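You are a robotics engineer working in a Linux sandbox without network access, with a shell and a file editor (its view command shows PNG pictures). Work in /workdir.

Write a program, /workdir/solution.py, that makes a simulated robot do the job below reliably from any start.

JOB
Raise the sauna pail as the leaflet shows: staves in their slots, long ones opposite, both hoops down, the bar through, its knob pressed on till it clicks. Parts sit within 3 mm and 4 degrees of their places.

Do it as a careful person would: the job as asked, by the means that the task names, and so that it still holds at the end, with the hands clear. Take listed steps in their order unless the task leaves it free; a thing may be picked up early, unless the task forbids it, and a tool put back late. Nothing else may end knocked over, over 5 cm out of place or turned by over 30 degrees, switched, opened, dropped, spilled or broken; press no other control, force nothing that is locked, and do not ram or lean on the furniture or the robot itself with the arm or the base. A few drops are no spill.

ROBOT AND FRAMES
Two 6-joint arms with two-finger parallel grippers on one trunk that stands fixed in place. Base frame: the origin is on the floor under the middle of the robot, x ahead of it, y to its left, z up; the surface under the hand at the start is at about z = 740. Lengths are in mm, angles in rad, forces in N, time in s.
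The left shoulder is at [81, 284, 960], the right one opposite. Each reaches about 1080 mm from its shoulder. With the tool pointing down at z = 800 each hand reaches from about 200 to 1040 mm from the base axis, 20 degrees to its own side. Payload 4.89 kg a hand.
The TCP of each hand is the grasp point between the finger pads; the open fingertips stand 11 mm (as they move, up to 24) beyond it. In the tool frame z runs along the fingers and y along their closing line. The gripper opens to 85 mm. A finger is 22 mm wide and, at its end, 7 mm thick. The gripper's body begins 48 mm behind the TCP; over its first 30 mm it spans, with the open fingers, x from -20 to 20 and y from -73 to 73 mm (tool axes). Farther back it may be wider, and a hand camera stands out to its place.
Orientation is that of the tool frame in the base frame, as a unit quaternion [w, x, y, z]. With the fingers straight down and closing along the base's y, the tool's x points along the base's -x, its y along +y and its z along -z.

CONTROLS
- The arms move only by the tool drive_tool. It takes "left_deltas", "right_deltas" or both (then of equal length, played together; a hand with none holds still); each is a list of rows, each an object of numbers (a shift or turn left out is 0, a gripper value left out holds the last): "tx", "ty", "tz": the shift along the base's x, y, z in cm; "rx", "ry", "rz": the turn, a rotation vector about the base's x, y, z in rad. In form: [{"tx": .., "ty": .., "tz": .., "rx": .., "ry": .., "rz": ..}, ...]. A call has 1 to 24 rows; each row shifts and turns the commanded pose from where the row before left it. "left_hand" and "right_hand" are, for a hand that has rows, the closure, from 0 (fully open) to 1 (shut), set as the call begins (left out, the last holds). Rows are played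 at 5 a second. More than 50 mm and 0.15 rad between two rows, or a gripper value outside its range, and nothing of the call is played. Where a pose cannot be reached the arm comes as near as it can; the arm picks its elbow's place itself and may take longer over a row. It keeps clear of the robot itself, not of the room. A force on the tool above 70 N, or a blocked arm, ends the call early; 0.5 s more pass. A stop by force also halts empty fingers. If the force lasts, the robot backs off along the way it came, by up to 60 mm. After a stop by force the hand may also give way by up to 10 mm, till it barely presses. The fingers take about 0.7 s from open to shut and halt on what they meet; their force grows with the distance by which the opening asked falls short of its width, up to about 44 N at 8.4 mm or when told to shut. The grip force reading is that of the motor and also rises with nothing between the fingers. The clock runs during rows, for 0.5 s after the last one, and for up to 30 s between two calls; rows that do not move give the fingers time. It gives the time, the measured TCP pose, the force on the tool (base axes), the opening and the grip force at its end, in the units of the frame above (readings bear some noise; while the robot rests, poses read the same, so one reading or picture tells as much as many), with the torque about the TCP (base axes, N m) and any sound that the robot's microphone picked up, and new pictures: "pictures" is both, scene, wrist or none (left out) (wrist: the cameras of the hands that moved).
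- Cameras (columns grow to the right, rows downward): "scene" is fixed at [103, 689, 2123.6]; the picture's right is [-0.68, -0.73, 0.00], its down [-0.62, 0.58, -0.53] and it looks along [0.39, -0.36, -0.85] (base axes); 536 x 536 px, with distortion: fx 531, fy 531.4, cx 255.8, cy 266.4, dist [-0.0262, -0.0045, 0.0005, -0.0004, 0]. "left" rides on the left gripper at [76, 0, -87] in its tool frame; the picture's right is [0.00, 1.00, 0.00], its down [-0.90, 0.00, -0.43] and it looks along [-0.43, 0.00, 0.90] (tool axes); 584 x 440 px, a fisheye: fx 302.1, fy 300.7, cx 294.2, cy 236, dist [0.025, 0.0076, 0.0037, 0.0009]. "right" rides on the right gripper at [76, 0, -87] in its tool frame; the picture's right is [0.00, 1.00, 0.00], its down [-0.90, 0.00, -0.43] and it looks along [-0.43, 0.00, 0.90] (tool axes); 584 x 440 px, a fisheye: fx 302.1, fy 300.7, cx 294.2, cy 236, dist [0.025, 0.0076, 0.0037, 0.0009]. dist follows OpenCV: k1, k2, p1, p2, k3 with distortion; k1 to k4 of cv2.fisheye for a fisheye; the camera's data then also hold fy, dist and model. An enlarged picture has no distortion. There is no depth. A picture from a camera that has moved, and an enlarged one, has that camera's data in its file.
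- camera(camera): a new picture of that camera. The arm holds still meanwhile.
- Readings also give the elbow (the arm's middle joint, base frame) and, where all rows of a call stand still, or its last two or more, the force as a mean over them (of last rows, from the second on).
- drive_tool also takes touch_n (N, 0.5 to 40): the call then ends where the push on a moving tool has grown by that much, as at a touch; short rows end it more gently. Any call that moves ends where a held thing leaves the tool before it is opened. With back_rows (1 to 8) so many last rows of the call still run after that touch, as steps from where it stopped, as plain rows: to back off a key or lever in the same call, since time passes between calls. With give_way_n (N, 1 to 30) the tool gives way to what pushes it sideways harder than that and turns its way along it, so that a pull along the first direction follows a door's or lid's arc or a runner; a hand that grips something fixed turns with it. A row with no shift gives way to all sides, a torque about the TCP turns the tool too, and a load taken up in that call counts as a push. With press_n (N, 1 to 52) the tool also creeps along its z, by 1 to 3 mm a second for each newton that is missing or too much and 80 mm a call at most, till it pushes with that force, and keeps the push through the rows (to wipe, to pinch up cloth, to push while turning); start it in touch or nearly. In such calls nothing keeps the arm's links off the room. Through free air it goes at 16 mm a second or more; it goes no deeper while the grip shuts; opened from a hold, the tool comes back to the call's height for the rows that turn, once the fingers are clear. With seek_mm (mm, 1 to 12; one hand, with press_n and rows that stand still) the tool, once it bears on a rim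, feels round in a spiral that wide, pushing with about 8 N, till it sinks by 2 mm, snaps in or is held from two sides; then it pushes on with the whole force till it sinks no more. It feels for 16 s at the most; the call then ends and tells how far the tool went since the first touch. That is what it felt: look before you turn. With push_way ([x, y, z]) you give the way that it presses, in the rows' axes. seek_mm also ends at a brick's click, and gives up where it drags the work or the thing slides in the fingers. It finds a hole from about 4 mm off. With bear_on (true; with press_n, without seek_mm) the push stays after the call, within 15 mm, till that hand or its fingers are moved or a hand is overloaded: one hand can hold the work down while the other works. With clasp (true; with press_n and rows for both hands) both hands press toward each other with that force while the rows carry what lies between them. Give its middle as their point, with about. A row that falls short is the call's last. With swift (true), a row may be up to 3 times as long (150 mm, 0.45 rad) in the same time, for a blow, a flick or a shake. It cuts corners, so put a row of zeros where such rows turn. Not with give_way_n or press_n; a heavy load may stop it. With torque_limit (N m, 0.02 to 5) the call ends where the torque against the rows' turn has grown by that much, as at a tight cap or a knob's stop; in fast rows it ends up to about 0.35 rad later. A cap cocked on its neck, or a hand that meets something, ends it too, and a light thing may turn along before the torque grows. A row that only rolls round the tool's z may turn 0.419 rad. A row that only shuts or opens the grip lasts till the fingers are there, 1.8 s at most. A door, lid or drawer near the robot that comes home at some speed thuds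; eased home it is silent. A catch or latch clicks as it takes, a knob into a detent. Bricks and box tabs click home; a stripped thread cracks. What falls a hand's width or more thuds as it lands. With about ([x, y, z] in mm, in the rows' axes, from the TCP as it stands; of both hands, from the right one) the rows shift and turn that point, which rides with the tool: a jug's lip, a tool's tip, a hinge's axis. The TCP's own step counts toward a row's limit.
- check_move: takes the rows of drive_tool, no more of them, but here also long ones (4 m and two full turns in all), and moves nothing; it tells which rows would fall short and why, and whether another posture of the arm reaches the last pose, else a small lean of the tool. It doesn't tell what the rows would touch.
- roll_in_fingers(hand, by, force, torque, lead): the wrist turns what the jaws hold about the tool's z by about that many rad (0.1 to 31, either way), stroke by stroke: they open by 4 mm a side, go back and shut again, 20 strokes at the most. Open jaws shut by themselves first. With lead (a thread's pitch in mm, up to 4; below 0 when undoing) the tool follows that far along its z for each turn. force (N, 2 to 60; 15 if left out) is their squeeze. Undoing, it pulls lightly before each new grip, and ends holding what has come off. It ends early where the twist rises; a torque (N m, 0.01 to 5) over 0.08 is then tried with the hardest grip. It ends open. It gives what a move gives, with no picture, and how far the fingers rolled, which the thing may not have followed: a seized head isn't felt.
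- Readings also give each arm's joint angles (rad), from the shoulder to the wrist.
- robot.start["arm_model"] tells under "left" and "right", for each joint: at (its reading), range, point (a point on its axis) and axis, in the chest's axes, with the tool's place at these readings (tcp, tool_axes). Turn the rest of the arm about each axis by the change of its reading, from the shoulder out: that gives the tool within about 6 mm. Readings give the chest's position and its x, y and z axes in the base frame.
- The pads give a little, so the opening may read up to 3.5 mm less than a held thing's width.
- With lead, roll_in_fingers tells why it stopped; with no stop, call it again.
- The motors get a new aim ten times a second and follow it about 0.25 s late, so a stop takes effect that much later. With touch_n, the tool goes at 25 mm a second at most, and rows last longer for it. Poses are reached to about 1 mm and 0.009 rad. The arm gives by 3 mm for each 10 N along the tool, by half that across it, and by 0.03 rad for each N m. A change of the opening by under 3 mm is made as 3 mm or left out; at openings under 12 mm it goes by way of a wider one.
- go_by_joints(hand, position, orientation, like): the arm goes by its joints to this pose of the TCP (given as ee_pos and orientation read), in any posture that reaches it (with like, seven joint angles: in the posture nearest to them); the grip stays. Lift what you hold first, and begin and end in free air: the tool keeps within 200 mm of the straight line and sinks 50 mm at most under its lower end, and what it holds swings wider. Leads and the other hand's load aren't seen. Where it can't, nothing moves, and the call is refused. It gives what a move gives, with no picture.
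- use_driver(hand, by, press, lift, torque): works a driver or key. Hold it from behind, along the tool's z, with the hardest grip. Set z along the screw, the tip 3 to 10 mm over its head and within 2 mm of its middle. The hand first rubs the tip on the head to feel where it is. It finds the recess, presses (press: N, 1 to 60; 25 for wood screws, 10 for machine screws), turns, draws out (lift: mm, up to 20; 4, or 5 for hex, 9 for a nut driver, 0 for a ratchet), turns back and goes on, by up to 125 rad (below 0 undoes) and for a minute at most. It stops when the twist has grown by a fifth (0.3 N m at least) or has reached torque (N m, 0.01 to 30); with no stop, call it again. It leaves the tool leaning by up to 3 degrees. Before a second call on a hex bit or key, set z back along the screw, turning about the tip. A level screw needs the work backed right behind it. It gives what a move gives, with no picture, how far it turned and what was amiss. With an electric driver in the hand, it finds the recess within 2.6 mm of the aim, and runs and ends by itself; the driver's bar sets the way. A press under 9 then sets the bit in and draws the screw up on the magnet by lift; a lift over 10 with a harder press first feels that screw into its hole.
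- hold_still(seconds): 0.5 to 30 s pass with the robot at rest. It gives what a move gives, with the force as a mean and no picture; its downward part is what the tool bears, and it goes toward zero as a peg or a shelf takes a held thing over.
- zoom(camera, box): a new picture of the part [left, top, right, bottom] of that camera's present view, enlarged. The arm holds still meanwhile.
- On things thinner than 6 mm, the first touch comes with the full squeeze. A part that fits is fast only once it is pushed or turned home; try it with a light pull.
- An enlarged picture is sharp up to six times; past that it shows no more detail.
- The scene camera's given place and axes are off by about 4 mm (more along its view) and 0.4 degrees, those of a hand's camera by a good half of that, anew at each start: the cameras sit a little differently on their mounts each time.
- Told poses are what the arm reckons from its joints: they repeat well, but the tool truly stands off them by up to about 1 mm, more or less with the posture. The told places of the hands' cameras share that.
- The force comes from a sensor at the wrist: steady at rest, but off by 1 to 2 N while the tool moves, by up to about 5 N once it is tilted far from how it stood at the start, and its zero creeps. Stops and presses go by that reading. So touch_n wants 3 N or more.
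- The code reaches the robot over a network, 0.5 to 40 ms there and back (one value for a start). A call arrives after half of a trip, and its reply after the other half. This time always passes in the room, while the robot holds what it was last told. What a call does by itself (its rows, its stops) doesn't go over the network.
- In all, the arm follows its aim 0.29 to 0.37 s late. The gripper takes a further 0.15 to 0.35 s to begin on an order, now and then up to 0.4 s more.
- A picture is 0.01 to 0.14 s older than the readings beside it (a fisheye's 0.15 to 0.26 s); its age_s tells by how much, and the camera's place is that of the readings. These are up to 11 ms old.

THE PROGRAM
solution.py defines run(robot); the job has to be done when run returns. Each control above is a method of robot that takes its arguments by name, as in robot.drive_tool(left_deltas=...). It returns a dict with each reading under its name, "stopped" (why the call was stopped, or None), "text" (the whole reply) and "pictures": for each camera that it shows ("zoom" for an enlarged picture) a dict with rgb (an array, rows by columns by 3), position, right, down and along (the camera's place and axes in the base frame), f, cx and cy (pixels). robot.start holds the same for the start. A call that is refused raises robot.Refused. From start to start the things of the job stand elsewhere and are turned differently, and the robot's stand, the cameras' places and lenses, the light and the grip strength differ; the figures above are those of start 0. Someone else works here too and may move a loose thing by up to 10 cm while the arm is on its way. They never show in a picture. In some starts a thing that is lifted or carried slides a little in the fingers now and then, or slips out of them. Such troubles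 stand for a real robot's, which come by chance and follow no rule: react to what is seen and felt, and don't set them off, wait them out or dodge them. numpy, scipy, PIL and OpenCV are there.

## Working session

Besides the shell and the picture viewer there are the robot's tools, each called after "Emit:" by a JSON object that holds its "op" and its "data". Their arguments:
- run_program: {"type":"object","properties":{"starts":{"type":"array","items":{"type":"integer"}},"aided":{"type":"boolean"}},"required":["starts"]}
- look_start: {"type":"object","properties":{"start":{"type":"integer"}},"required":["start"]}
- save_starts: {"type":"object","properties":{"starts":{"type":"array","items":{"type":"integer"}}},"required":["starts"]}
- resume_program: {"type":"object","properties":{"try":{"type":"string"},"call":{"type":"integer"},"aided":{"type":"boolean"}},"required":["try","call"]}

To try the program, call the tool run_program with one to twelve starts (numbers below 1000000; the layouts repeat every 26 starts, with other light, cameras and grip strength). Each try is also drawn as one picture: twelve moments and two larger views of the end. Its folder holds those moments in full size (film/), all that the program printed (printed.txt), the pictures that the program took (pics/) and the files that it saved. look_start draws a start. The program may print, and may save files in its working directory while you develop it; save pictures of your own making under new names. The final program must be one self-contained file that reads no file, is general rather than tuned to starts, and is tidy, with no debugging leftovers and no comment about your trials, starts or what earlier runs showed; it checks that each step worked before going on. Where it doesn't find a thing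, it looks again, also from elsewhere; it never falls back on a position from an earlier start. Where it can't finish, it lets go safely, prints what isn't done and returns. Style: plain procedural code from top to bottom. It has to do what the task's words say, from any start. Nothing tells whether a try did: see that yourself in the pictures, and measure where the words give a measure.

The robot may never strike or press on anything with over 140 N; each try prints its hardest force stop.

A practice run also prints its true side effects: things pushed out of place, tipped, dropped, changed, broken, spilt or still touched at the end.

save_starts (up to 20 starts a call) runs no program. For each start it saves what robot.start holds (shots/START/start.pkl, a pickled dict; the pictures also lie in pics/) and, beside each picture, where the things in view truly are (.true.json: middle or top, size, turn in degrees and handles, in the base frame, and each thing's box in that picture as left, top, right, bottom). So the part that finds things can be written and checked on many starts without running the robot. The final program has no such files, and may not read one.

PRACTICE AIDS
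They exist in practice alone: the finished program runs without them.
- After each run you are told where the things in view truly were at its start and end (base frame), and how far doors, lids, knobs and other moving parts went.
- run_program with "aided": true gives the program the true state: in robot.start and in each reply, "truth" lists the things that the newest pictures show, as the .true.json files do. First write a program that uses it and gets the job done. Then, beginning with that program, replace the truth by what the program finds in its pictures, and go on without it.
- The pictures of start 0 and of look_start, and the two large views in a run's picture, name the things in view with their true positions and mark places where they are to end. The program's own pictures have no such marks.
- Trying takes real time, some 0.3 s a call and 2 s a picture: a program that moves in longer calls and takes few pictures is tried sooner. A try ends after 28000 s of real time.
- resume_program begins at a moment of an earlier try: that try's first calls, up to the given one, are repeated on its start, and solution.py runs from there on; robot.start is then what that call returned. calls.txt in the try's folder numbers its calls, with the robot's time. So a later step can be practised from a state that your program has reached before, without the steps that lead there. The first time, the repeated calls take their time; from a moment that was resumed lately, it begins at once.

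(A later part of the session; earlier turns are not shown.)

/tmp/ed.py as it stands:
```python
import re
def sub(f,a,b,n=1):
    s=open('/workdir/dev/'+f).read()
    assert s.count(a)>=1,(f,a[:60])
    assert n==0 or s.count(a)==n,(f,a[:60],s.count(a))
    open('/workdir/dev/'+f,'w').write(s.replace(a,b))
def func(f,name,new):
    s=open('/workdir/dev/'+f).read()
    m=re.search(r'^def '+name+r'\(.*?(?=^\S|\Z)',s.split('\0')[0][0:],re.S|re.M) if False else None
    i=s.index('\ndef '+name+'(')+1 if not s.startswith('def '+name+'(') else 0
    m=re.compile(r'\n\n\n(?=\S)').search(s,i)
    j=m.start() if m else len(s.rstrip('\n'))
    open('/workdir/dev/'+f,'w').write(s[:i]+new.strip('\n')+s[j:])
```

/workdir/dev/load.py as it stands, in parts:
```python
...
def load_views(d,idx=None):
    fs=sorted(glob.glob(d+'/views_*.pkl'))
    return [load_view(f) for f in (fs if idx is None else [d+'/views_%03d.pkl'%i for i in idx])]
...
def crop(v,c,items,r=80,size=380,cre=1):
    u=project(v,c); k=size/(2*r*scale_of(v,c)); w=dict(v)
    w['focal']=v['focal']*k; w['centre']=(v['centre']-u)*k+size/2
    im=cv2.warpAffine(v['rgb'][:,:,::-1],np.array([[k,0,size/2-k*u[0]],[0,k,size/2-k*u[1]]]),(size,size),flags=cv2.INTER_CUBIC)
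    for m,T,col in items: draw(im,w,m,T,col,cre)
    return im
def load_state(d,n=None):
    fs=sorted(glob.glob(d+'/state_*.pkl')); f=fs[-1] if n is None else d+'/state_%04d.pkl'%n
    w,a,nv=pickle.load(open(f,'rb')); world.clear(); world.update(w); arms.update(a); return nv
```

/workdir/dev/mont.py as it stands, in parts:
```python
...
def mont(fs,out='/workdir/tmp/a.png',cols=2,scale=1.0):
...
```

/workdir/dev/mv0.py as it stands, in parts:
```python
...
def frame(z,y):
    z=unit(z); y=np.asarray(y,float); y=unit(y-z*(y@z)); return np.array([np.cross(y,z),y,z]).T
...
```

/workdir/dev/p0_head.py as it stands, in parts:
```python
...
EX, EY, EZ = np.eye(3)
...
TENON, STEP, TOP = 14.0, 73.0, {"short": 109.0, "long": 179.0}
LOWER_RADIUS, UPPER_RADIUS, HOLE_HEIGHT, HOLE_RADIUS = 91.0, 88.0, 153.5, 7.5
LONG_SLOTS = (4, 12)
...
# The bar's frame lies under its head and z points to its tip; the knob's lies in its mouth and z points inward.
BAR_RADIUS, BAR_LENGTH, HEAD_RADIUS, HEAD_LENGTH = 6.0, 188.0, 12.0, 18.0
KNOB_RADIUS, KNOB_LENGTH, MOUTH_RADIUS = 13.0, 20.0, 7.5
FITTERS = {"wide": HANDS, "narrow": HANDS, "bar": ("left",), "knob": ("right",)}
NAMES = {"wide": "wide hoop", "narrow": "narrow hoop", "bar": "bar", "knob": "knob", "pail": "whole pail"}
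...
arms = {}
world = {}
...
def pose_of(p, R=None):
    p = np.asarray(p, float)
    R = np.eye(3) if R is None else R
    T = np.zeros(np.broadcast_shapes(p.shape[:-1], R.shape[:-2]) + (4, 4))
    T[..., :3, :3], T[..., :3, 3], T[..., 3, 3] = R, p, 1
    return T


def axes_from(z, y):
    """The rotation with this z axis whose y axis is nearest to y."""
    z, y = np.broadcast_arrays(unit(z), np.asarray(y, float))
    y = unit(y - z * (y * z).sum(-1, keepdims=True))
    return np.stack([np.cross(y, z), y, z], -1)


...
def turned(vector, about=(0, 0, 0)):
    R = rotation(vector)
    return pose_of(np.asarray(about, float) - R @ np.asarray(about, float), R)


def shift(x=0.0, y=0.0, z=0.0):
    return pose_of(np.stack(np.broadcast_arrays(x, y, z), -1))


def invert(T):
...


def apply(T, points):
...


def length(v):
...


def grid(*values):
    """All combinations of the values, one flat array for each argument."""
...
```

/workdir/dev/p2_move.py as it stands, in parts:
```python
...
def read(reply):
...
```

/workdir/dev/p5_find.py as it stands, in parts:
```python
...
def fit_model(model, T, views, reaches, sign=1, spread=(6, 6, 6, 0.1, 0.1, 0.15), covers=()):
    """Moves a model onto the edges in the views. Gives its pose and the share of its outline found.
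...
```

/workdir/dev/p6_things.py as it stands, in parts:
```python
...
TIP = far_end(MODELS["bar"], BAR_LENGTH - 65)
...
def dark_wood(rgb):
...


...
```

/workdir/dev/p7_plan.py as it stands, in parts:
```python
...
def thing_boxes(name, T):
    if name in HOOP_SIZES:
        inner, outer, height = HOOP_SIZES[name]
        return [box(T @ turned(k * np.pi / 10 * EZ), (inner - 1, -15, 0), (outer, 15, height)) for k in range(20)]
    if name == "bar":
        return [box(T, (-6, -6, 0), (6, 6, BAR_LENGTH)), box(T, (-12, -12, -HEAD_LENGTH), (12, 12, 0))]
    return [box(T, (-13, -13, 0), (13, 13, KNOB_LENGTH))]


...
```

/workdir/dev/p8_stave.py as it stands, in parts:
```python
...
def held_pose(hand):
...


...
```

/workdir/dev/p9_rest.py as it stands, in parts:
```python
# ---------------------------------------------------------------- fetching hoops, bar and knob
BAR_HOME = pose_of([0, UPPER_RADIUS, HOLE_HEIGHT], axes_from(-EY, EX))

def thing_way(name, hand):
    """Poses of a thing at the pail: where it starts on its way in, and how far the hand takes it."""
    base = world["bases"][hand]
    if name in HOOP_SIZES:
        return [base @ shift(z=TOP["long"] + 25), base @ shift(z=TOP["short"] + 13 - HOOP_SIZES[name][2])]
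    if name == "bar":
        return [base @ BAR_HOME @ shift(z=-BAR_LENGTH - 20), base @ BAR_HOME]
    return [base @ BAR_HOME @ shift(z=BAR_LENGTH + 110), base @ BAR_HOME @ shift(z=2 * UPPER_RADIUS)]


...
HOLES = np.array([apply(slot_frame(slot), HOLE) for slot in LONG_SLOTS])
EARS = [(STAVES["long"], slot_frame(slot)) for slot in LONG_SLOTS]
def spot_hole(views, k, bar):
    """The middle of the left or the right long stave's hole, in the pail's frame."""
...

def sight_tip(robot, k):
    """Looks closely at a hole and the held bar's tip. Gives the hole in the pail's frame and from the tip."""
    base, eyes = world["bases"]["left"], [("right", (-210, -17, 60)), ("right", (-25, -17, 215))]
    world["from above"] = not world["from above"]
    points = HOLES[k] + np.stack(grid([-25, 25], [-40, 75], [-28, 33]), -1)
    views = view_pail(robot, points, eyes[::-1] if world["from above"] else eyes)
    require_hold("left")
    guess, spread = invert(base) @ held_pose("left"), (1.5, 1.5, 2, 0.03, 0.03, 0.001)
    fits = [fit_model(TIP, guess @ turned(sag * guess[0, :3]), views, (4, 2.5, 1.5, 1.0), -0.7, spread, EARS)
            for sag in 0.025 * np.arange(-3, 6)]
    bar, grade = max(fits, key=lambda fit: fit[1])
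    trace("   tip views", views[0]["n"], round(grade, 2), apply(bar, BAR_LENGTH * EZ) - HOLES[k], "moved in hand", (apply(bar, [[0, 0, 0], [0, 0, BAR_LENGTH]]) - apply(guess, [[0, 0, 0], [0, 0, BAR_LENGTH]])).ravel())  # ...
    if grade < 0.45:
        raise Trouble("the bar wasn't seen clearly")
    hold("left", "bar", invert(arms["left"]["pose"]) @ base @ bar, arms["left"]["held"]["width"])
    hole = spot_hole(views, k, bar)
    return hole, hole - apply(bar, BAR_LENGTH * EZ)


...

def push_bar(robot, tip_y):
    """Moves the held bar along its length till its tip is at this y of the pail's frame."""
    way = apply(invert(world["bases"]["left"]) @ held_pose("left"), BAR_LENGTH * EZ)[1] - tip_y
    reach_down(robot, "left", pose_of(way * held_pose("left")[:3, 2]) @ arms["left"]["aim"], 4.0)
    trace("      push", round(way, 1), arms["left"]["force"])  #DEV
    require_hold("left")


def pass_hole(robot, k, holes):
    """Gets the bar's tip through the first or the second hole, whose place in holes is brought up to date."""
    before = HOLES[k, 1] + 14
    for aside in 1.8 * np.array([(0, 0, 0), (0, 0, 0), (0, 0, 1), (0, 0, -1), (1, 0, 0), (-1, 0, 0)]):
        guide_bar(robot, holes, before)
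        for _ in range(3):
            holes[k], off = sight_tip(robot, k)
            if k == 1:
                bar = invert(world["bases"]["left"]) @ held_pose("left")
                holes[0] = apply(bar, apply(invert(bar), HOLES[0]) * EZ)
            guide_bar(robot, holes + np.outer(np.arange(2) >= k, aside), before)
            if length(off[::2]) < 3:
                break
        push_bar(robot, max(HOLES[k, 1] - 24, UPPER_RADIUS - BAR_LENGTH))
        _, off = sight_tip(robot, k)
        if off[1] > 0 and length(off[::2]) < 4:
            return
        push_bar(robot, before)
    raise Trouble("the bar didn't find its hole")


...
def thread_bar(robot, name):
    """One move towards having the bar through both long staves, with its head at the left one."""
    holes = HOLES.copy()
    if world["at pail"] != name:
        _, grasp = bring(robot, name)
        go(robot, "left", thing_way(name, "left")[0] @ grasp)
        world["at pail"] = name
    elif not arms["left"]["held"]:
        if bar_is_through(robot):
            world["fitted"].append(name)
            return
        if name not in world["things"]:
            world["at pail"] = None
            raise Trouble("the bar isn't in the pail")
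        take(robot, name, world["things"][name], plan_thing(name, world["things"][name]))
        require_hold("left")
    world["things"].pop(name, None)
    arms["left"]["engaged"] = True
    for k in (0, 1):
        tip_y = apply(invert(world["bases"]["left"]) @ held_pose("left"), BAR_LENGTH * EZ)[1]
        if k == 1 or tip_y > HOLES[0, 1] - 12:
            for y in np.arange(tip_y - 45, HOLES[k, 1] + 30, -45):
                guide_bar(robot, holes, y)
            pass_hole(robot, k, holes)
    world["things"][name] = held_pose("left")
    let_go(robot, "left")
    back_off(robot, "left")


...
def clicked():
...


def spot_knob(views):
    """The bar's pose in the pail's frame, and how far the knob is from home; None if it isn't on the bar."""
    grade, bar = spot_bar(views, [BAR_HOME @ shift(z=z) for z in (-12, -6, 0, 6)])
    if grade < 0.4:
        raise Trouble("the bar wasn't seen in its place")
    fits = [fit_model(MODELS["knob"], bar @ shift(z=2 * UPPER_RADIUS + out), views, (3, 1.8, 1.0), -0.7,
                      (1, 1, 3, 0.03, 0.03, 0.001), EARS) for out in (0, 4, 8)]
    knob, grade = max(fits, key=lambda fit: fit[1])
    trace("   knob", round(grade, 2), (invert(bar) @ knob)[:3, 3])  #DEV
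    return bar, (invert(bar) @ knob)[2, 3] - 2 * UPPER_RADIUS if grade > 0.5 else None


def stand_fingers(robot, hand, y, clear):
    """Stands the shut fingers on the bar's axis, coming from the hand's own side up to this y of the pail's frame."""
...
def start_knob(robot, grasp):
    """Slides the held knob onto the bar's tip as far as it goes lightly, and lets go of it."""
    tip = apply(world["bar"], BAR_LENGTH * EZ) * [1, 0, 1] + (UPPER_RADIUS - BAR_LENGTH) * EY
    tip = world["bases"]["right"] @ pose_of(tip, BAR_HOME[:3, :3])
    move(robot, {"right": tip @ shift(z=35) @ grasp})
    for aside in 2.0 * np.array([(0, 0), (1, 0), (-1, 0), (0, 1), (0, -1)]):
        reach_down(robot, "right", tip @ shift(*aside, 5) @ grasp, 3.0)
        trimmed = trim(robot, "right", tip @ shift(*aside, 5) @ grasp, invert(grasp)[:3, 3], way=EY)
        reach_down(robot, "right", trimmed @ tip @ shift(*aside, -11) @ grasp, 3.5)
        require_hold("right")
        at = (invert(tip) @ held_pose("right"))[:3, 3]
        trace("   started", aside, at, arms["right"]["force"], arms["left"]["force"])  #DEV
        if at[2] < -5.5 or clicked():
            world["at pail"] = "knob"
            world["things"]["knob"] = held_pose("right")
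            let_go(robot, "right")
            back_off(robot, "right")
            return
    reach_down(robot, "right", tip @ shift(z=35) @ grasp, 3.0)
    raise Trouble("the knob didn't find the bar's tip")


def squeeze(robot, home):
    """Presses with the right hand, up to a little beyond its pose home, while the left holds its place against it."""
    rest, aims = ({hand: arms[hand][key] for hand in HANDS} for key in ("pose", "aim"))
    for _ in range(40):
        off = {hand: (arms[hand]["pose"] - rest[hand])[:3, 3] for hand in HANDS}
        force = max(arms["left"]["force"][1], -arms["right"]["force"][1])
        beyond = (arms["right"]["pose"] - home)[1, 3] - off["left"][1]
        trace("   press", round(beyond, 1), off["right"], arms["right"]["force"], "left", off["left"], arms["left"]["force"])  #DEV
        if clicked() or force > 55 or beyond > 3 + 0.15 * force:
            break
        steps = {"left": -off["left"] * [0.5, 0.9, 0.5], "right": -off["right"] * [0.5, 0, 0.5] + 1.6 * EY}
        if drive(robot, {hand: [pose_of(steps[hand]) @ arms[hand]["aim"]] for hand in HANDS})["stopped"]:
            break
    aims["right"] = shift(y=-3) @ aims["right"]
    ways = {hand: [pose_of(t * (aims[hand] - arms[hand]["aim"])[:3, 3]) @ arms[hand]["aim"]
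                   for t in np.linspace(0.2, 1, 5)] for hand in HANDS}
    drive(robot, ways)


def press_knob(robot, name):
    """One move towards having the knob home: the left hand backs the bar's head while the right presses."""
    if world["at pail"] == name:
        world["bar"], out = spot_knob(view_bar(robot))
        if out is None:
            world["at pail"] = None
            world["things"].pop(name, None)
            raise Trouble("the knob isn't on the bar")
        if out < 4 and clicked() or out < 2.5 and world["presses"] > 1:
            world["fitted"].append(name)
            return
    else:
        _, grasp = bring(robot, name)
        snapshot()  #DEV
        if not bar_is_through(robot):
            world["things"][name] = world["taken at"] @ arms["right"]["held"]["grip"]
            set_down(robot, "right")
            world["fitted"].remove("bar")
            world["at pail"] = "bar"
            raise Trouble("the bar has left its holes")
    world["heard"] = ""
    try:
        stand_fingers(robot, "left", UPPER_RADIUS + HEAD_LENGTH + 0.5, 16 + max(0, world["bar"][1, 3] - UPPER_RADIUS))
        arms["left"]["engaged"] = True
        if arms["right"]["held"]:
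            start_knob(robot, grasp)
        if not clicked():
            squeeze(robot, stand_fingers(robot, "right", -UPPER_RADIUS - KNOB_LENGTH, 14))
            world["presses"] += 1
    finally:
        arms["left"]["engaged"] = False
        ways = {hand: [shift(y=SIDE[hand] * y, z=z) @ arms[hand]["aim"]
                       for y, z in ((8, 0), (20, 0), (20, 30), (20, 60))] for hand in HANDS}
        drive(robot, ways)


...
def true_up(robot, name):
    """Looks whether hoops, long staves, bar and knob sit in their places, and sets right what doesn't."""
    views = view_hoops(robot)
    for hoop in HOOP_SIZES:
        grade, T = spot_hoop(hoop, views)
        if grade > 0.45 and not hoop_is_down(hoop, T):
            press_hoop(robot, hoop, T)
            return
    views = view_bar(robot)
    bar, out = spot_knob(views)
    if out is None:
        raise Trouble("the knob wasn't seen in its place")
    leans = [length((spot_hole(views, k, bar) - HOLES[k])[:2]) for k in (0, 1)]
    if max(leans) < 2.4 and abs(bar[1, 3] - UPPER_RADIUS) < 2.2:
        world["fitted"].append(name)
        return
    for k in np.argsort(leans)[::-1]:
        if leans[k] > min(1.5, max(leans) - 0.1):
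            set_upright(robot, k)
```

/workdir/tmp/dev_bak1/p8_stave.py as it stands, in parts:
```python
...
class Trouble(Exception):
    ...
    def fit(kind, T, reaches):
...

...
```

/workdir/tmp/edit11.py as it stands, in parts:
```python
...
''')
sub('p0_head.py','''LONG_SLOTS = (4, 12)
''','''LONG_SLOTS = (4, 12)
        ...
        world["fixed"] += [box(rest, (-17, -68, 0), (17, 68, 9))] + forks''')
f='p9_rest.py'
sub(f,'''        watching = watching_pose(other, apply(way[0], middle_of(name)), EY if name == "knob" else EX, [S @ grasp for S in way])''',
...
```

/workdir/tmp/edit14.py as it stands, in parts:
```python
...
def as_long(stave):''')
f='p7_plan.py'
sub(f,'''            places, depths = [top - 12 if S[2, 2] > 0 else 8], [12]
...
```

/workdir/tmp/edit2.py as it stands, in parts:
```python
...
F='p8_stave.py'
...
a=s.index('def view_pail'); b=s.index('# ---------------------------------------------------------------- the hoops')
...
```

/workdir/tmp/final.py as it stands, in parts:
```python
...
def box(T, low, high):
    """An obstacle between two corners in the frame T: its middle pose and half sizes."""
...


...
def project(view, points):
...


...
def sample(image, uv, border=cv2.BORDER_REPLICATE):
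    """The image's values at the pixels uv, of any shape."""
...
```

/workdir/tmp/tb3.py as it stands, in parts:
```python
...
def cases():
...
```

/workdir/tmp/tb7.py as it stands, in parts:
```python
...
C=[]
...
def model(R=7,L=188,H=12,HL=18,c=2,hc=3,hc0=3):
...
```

```bash
cd /workdir && cat > tmp/tb9.py <<'E'
exec(open('/workdir/tmp/tb7.py').read().split('C=[]')[0])
exec('def model'+open('/workdir/tmp/tb7.py').read().split('def model')[1].split('def test')[0])
C=[]
for d in sorted(glob.glob('/workdir/runs/026_start*'))[:8]:
    L=open(d+'/log.txt').read(); m=re.findall(r'thing bar ([\d.]+) \(array\(\[([^\]]*)\]\), array\(\[([^\]]*)\]\)\) \[[^\]]*\] (\d+)\n[^\n]*pick',L)
    if not m: continue
    load_state(d); n=int(m[0][3]); V=load_views(d,[n,n+1,n+2])
    C.append((dict(world['mount']),V,pose_of(eval(m[0][1]),axes_from(eval(m[0][2]),EZ))))
def test(**kw):
    M=model(**kw); out=[]
    for mount,V,T in C:
        world['mount']=mount
        T2,g=fit_model(M,T,V,(3,1.8,1.0,1.0),0,(6,6,6,0.05,0.05,0.001)); out.append((g,*(invert(T)@T2)[:3,3]))
    print(kw,np.mean(out,0).round(3).tolist()); return M,T2,V
test(R=6)
for HL in (17,18,19,20,21):
    for hc0 in (0,2): M,T,V=test(R=6.75,H=13,hc0=hc0,HL=HL,L=207-HL)
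M,T,V=test(R=6.75,H=13,hc0=0,HL=20,L=187)
mont([crop(v,T[:3,3],[(M,T,(0,255,255))],30,300) for v in V],'tmp/a.png',3,1.0)
E
python3 tmp/tb9.py | sed "s/'R': 6.75, 'H': 13, //"; for d in runs/02[56]_start*; do grep -A1 "heard: snap" $d/log.txt | grep -v TEXT | head -1 | cut -c22-110; done; grep -h " started" runs/02[56]_start*/log.txt | cut -c22-70 | awk '{print $(NF-2),$(NF-1),$NF}' | head -0; grep -h "    knob 0" runs/02[56]_start*/log.txt | awk '{print $NF}' | tr -d ']' | sort -n | tr '\n' ' '
```

```text
{'R': 6} [0.763, 0.086, 0.243, 0.031]
{'hc0': 0, 'HL': 17, 'L': 190} [0.883, -0.237, -1.34, -1.091]
{'hc0': 2, 'HL': 17, 'L': 190} [0.878, -0.414, -0.976, -1.068]
{'hc0': 0, 'HL': 18, 'L': 189} [0.881, -0.316, -1.111, -0.101]
{'hc0': 2, 'HL': 18, 'L': 189} [0.876, -0.441, -0.974, -0.152]
{'hc0': 0, 'HL': 19, 'L': 188} [0.883, -0.325, -1.135, 0.897]
{'hc0': 2, 'HL': 19, 'L': 188} [0.857, -0.426, -1.095, 0.865]
{'hc0': 0, 'HL': 20, 'L': 187} [0.882, -0.284, -1.129, 1.896]
{'hc0': 2, 'HL': 20, 'L': 187} [0.844, -0.272, -1.814, 1.229]
{'hc0': 0, 'HL': 21, 'L': 186} [0.873, -0.219, -1.436, 2.336]
{'hc0': 2, 'HL': 21, 'L': 186} [0.827, -0.415, -1.057, 0.823]
{'hc0': 0, 'HL': 20, 'L': 187} [0.882, -0.284, -1.129, 1.896]
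 press 0.0 [-0.3  2.2  0.6] [ -0.2 -10.8   2.4] left [-0.1  0.8  0. ] [-0.4 10.1  0.3]
 press 0.3 [0.4 4.  0.5] [  0.3 -17.3   1.2] left [0.3 1.5 0.4] [ 0.7 15.3  0.9]
 press -0.1 [0.3 2.6 0.6] [ -0.3 -12.8   0.4] left [0.3 1.2 0.1] [ 0.  11.9  0.7]
 press 0.5 [0.4 3.1 0.6] [  0.4 -13.4   1.1] left [-0.1  0.9  0.2] [ 1.5 14.  -0.6]
 press 0.3 [0.6 2.6 0.4] [  0.2 -14.4   0.7] left [0.5 0.9 0.1] [-1.1 14.   0.3]
 press 1.0 [0.4 3.7 0.7] [ -0.5 -27.3   4.4] left [0.5 1.7 0.4] [ 0.7 26.8  2.8]
 press 0.1 [-0.3  2.9 -0.1] [  0.3 -22.8   0.1] left [0.3 0.9 0.2] [-1.7 24.6  3.3]
 press 0.2 [0.1 2.5 0.4] [  0.1 -15.2   3.8] left [0.1 0.7 0.1] [ 0.6 15.4  1.8]
 press -0.3 [0.  2.8 0.4] [  0.3 -14.    2.2] left [0.  1.  0.3] [ 0.  13.6 -0.3]
 press 0.4 [0.4 3.2 0.5] [  0.1 -20.7   1.7] left [0.8 1.3 0. ] [ 0.5 20.5  2.9]
 press 0.3 [0.5 3.2 0.5] [ -1.5 -20.9   3.2] left [0.2 1.3 0.3] [ 0.2 19.9  1.5]
 press -0.2 [0.6 2.7 0.7] [ -0.4 -13.5   3.1] left [0.  1.1 0.3] [-2.2 11.   0.8]
 press 0.7 [0.1 3.2 0.7] [  0.4 -21.7   3.8] left [0.3 1.4 0.3] [ 0.3 20.7  0.8]
 press 0.7 [0.2 2.6 0.5] [ -0.4 -17.9   1.5] left [0.6 0.9 0.1] [-0.6 17.4  2.5]
 press 1.3 [0.5 3.4 0.5] [ -1.  -20.7   2.4] left [0.5 1.4 0.3] [ 0.3 20.8  2.2]
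 press -0.4 [0.2 2.2 0.6] [-1.3 -8.  -0.3] left [ 0.1  0.7 -0.1] [ 0.   8.6 -0.9]
 press 0.4 [0.3 2.4 0.6] [  0.2 -19.1   2.7] left [ 0.5  0.5 -0.1] [ 0.2 18.3  1. ]
 press 1.2 [0.1 3.4 0.5] [  0.2 -21.5   2.3] left [0.2 1.3 0.3] [-1.3 19.6  1.7]
 press 0.4 [0.6 2.6 0.5] [ -1.2 -11.2   2.4] left [-0.1  1.2 -0.4] [ 0.4 11.3 -0.7]
 press 0.7 [0.2 3.5 0.4] [ -1.  -23.5   3.1] left [0.3 1.5 0.4] [ 0.3 23.3  3. ]
 press 0.6 [0.2 2.6 0.6] [ -0.3 -11.4   1.3] left [0.1 0.9 0. ] [-1.1 10.2  1.5]
 press 0.3 [0.4 3.7 0.3] [ -1. -23.   2.] left [-0.1  1.6  0.2] [-0.1 22.1  0.6]
 177.27 177.39 177.46 177.55 177.55 177.59 177.64 177.75 177.77 177.86 177.86 177.91 177.91 177.91 177.93 177.95 177.96 177.97 177.99 178.03 178.04 178.04 178.06 178.08 178.13 178.15 178.15 178.19 178.22 178.24 178.26 178.28 178.29 178.33 178.34 178.34 178.35 178.39 178.41 178.41 178.44 178.45 178.51 178.53 178.53 178.56 178.57 178.57 178.59 178.63 178.66 178.81 
```

View /workdir/tmp/a.png

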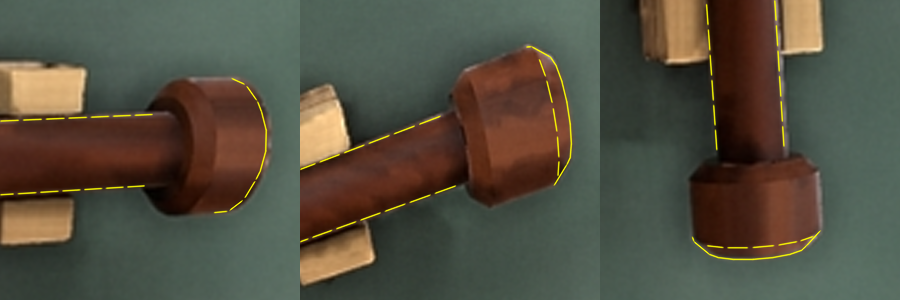

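```bash
cd /workdir && python3 - <<'E'
s=open('tmp/tb9.py').read().split('test(R=6)\n')[0]+'''
for HL in (17,18,19,20):
    for hc0 in (2.5,3.5): M,T,V=test(R=6.75,H=13,hc0=hc0,HL=HL,L=207-HL)
for H in (12.5,12.75,13):
    for hc in (2.5,3,3.5): test(R=6.75,H=H,hc0=hc,hc=hc,HL=18,L=189)
M,T,V=test(R=6.75,H=12.75,hc0=3,HL=18,L=189)
mont([crop(v,T[:3,3],[(M,T,(0,255,255))],30,300) for v in V],'tmp/a.png',3,1.0)
'''
open('tmp/tb10.py','w').write(s)
E
python3 tmp/tb10.py | sed "s/'R': 6.75, //"; for d in runs/02[56]_start*; do echo $(grep -c "=== pail" $d/log.txt) $(grep "bar views" $d/log.txt | tail -1 | sed 's/.*head//; s/tip.*//') $(grep "  ear " $d/log.txt | tail -2 | sed 's/.*ear . ....//' ); done
```

```text
{'H': 13, 'hc0': 2.5, 'HL': 17, 'L': 190} [0.878, -0.402, -0.815, -0.638]
{'H': 13, 'hc0': 3.5, 'HL': 17, 'L': 190} [0.873, -0.37, -1.044, -0.337]
{'H': 13, 'hc0': 2.5, 'HL': 18, 'L': 189} [0.885, -0.441, -0.955, -0.152]
{'H': 13, 'hc0': 3.5, 'HL': 18, 'L': 189} [0.884, -0.433, -0.949, 0.037]
{'H': 13, 'hc0': 2.5, 'HL': 19, 'L': 188} [0.865, -0.425, -1.055, 0.788]
{'H': 13, 'hc0': 3.5, 'HL': 19, 'L': 188} [0.879, -0.448, -0.979, 0.748]
{'H': 13, 'hc0': 2.5, 'HL': 20, 'L': 187} [0.846, -0.288, -1.76, 1.061]
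{'H': 13, 'hc0': 3.5, 'HL': 20, 'L': 187} [0.854, -0.352, -1.521, 1.264]
{'H': 12.5, 'hc0': 2.5, 'hc': 2.5, 'HL': 18, 'L': 189} [0.882, -0.261, -1.053, -0.116]
{'H': 12.5, 'hc0': 3, 'hc': 3, 'HL': 18, 'L': 189} [0.88, -0.233, -0.839, -0.093]
{'H': 12.5, 'hc0': 3.5, 'hc': 3.5, 'HL': 18, 'L': 189} [0.869, -0.231, -0.922, -0.118]
{'H': 12.75, 'hc0': 2.5, 'hc': 2.5, 'HL': 18, 'L': 189} [0.885, -0.396, -1.018, -0.065]
{'H': 12.75, 'hc0': 3, 'hc': 3, 'HL': 18, 'L': 189} [0.884, -0.395, -0.815, -0.065]
{'H': 12.75, 'hc0': 3.5, 'hc': 3.5, 'HL': 18, 'L': 189} [0.872, -0.343, -0.736, -0.023]
{'H': 13, 'hc0': 2.5, 'hc': 2.5, 'HL': 18, 'L': 189} [0.882, -0.414, -1.174, -0.04]
{'H': 13, 'hc0': 3, 'hc': 3, 'HL': 18, 'L': 189} [0.889, -0.428, -0.927, -0.045]
{'H': 13, 'hc0': 3.5, 'hc': 3.5, 'HL': 18, 'L': 189} [0.88, -0.419, -0.803, -0.02]
{'H': 12.75, 'hc0': 3, 'HL': 18, 'L': 189} [0.884, -0.395, -0.815, -0.065]
1 [ -0.16 88.51 152.64] [ 0.42 -0.82 0.55] [ 0.46 -0.34 -0.55]
1 [ -0.63 87.71 152.33] [ 0.23 -0.53 1.13] [ 0.64 -0.29 -0.53]
0
1 [ -0.28 88.68 152.66] [ 0.05 -0.14 -0.03] [-0.41 0.04 -0.51]
2 [ -0.45 88.15 152.49] [-0.25 0.28 0.73] [ 0.43 0.22 -0.75]
1 [ 0.24 88.16 151.89] [ 0.44 0.08 -0.38] [-0.45 0.62 -0.6 ]
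4 [ 0.67 88.91 152.1 ] [ 0.55 -1.8 1.03] [ 0.06 -0.2 -0.17]
2 [ -0.81 89.24 153.12] [ 0.17 -0.61 0.63] [ 0.1 0.38 -0.55]
2 [ -0.1 89.02 151.28] [ 0.39 -0.8 0.68] [ 0.93 -0.81 -0.99]
1 [ 0.04 88.15 152.27] [ 0.75 -0.12 0.36] [-0.03 -0.55 -0.75]
1 [ -0.56 89.63 152.52] [0.63 0.33 0.62] [ 0.03 -0.12 -0.6 ]
1 [ -0.12 88.5 151.75] [0.49 0.11 0.8 ] [-0.58 -0.59 -0.29]
1 [ -0.45 88.28 153.08] [0.25 0.32 0.57] [ 0.82 -1.72 -0.87]
1 [ 0.67 89.34 152.8 ] [ 0.46 -1.53 0.42] [-0.25 -0.39 -0.23]
0
2 [ -0.53 89.51 152.16] [-0.25 -0.19 0.64] [ 0.71 -0.15 -0.64]
3 [ 1.54 89.04 152.61] [ 1.59 -0.92 -0.08] [-0.01 0.14 -0.65]
1 [ -0.24 88.15 152.25] [ 0.65 -0.66 0.76] [ 0.31 -0.13 0.09]
1 [ -0.05 89.25 152.14] [0.99 0.09 0.11] [-0. -0.53 -0.62]
1 [ -0.03 89.37 152.4 ] [-0.16 -0.87 0.96] [ 0.01 -0.13 -0.39]
1 [ -0.02 88.93 152.2 ] [ 0.32 0.45 -0.12] [ 1.85 -0.77 -0.79]
1 [ -0.53 88.62 152.82] [ 0.27 -2.08 0.02] [-0.52 0.55 -0.66]
1 [ 0.34 88.84 152.46] [ 1.41 -0.08 -0.01] [-0.41 0.05 -0.47]
1 [ 0.27 87.95 151.84] [ 0.4 -1.39 0.11] [ 0.28 -0.93 -1.09]
```

View /workdir/tmp/a.png

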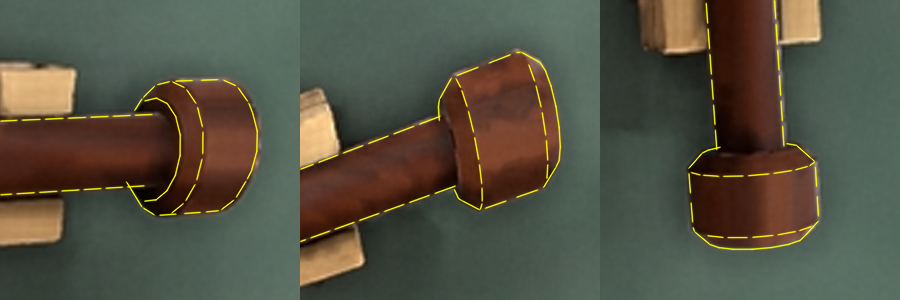

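```bash
cd /workdir && python3 - <<'E'
import sys; sys.path.insert(0,'/workdir/dev')
from ed import sub,func
sub('p0_head.py','HOLE_RADIUS = 91.0, 88.0, 153.5, 7.5','HOLE_RADIUS = 91.0, 88.0, 153.5, 8.2')
sub('p0_head.py','HEAD_LENGTH = 6.0, 188.0, 12.0, 18.0','HEAD_LENGTH = 6.75, 189.0, 13.0, 18.0')
sub('p0_head.py','FITTERS = {','# In their places, the head and the knob stand this far from the pail\'s axis.\nHALF_SPAN = 89.0\nFITTERS = {')
sub('p7_plan.py','[box(T, (-6, -6, 0), (6, 6, BAR_LENGTH)), box(T, (-12, -12, -HEAD_LENGTH), (12, 12, 0))]','[box(T, (-6.5, -6.5, 0), (6.5, 6.5, BAR_LENGTH)), box(T, (-13, -13, -HEAD_LENGTH), (13, 13, 0))]')
f='p9_rest.py'
sub(f,'BAR_HOME = pose_of([0, UPPER_RADIUS, HOLE_HEIGHT]','BAR_HOME = pose_of([0, HALF_SPAN, HOLE_HEIGHT]')
sub(f,'base @ BAR_HOME @ shift(z=2 * UPPER_RADIUS)]','base @ BAR_HOME @ shift(z=2 * HALF_SPAN)]')
sub(f,'max(HOLES[k, 1] - 24, UPPER_RADIUS - BAR_LENGTH)','max(HOLES[k, 1] - 24, HALF_SPAN - BAR_LENGTH)')
sub(f,'bar @ shift(z=2 * UPPER_RADIUS + out)','bar @ shift(z=2 * HALF_SPAN + out)')
sub(f,'(invert(bar) @ knob)[2, 3] - 2 * UPPER_RADIUS if','(invert(bar) @ knob)[2, 3] - 2 * HALF_SPAN if')
sub(f,'[1, 0, 1] + (UPPER_RADIUS - BAR_LENGTH) * EY','[1, 0, 1] + (HALF_SPAN - BAR_LENGTH) * EY')
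sub(f,'if out < 4 and clicked() or out < 2.5 and world["presses"] > 1:','if out < 2.2 and clicked() or out < 0.6 and world["presses"] > 1:')
sub(f,'stand_fingers(robot, "left", UPPER_RADIUS + HEAD_LENGTH + 0.5, 16 + max(0, world["bar"][1, 3] - UPPER_RADIUS))','stand_fingers(robot, "left", HALF_SPAN + HEAD_LENGTH, 16 + max(0, world["bar"][1, 3] - HALF_SPAN))')
sub(f,'stand_fingers(robot, "right", -UPPER_RADIUS - KNOB_LENGTH, 14)','stand_fingers(robot, "right", -HALF_SPAN - KNOB_LENGTH, 13)')
sub(f,'beyond > 3 + 0.15 * force','beyond > 4.5 + 0.15 * force')
sub(f,'abs(bar[1, 3] - UPPER_RADIUS) < 2.2','abs(bar[1, 3] - HALF_SPAN) < 1.8')
sub(f,'''def sight_tip(robot, k):''','''def spot_tip(views, guess):
    """Grade and pose, in the pail's frame, of the held bar, which may have tipped in the fingers."""
    body, fits = np.stack(grid([-2.5, 2.5], [-2.5, 2.5], BAR_LENGTH - np.arange(4, 65, 3)), -1), []
    for sag in 0.022 * np.arange(-5, 11):
        T, grade = fit_model(TIP, guess @ turned(sag * guess[0, :3]), views, (4, 2.5, 1.5, 1.0), -0.7,
                             (1.5, 1.5, 2, 0.03, 0.03, 0.001), EARS)
        dark = min(dark_wood(sample(view["rgb"], project(view, apply(T, body)))).mean() for view in views)
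        fits.append((grade * (0.5 + 0.5 * dark), T))
    return max(fits, key=lambda fit: fit[0])


def sight_tip(robot, k):''')
sub(f,'''    guess, spread = invert(base) @ held_pose("left"), (1.5, 1.5, 2, 0.03, 0.03, 0.001)
    fits = [fit_model(TIP, guess @ turned(sag * guess[0, :3]), views, (4, 2.5, 1.5, 1.0), -0.7, spread, EARS)
            for sag in 0.025 * np.arange(-3, 6)]
    bar, grade = max(fits, key=lambda fit: fit[1])
''','''    guess = invert(base) @ held_pose("left")  #DEV
    grade, bar = spot_tip(views, invert(base) @ held_pose("left"))
''')
sub(f,'''def push_bar(robot, tip_y):
    """Moves the held bar along its length till its tip is at this y of the pail's frame."""
    way = apply(invert(world["bases"]["left"]) @ held_pose("left"), BAR_LENGTH * EZ)[1] - tip_y
''','''def held_tip():
    """Where the held bar's tip is in the pail's frame."""
    return apply(invert(world["bases"]["left"]) @ held_pose("left"), BAR_LENGTH * EZ)


def push_bar(robot, tip_y):
    """Moves the held bar along its length till its tip is at this y of the pail's frame."""
    way = held_tip()[1] - tip_y
''')
sub(f,'''        tip_y = apply(invert(world["bases"]["left"]) @ held_pose("left"), BAR_LENGTH * EZ)[1]
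        if k == 1 or tip_y > HOLES[0, 1] - 12:
            for y in np.arange(tip_y - 45, HOLES[k, 1] + 30, -45):
''','''        if k == 1 or held_tip()[1] > HOLES[0, 1] - 12:
            for y in np.arange(held_tip()[1] - 45, HOLES[k, 1] + 30, -45):
''')
sub(f,'''    """One move towards having the bar through both long staves, with its head at the left one."""
    holes = HOLES.copy()
''','''    """One move towards having the bar through both long staves, with its head at the left one.

    After every second trouble a held bar is drawn out and looked at as a whole.
    """
    holes = HOLES.copy()
    if arms["left"]["engaged"] and world["troubles"] % 2 == 0:
        push_bar(robot, HALF_SPAN + 35)
        if held_tip()[1] > HALF_SPAN + 25:
            arms["left"]["engaged"], world["at pail"] = False, None
''')
E
grep -n "UPPER_RADIUS" dev/p9_rest.py dev/p8_stave.py | cut -c1-140
cat > tmp/tb11.py <<'E'
exec(open('/workdir/tmp/tb3.py').read().split('def shares')[0])
R=[]
for name,n,V,k,off in cases():
    guess=BAR_HOME@shift(z=HALF_SPAN-BAR_LENGTH-HOLES[k,1]-off[1])
    body=np.stack(grid([-2.5, 2.5], [-2.5, 2.5], BAR_LENGTH - np.arange(4, 65, 3)), -1); F=[]
    for sag in 0.022*np.arange(-5,11):
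        T,g=fit_model(TIP, guess @ turned(sag * guess[0, :3]), V, (4, 2.5, 1.5, 1.0), -0.7,(1.5, 1.5, 2, 0.03, 0.03, 0.001), EARS)
        dark=min(dark_wood(sample(v["rgb"], project(v, apply(T, body)))).mean() for v in V)
        F.append((g*(0.5+0.5*dark),g,dark,apply(T,BAR_LENGTH*EZ)-HOLES[k],T))
    b=max(F,key=lambda f:f[0]); far=max(f[0] for f in F if abs(f[3][2]-b[3][2])>2); vfar=max(f[0] for f in F if abs(f[3][2]-b[3][2])>9)
    try: hole=spot_hole(V,k,b[4])-HOLES[k]
    except Trouble: hole=np.full(3,np.nan)
    through=off[1]<-15
    R.append((b[0],b[1],b[2],b[0]-far,vfar,through,k,*(b[3]-hole),*hole))
    if b[0]<0.55 or b[0]-far<0.06 or through and length((b[3]-hole)[::2])>2.5 or np.isnan(hole[0]): print(name,n,k,off,np.array(R[-1]))
R=np.array(R); print(np.percentile(R[:,:5],[0,2,10,50,90,100],axis=0))
for k in (0,1): s=R[(R[:,5]>0)&(R[:,6]==k)]; print(k,len(s),np.nanmean(s[:,7:],0),np.nanstd(s[:,7:],0))
E
python3 tmp/tb11.py
```

```text
024_start55 285 1 [ -0.32 -17.68  -2.09] [  0.84   0.93   0.79   0.18   0.5    1.     1.     0.19 -17.44  -2.56  -1.07  -0.01   2.11]
025_start63 241 0 [ -1.84 -24.56   0.48] [  0.81   0.82   0.98   0.19   0.41   1.     0.    -2.55 -20.3    0.29   0.38  -3.96  -0.67]
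025_start70 273 1 [-1.54 13.8   1.43] [ 0.95  0.95  1.    0.03  0.48  0.    1.   -0.14 14.21  1.83 -1.13 -0.46  0.73]
[[0.61 0.72 0.46 0.03 0.29]
 [0.68 0.76 0.6  0.1  0.32]
 [0.73 0.8  0.74 0.15 0.38]
 [0.94 0.96 0.98 0.28 0.46]
 [0.98 0.98 1.   0.46 0.53]
 [0.99 0.99 1.   0.55 0.61]]
0 33 [  0.03 -18.51  -0.33  -0.44  -5.64  -0.05] [0.7  3.1  0.82 0.49 3.18 0.66]
1 34 [  0.27 -16.52  -0.51  -0.34  -0.94   0.25] [0.7  2.15 0.88 0.52 1.85 0.81]
```

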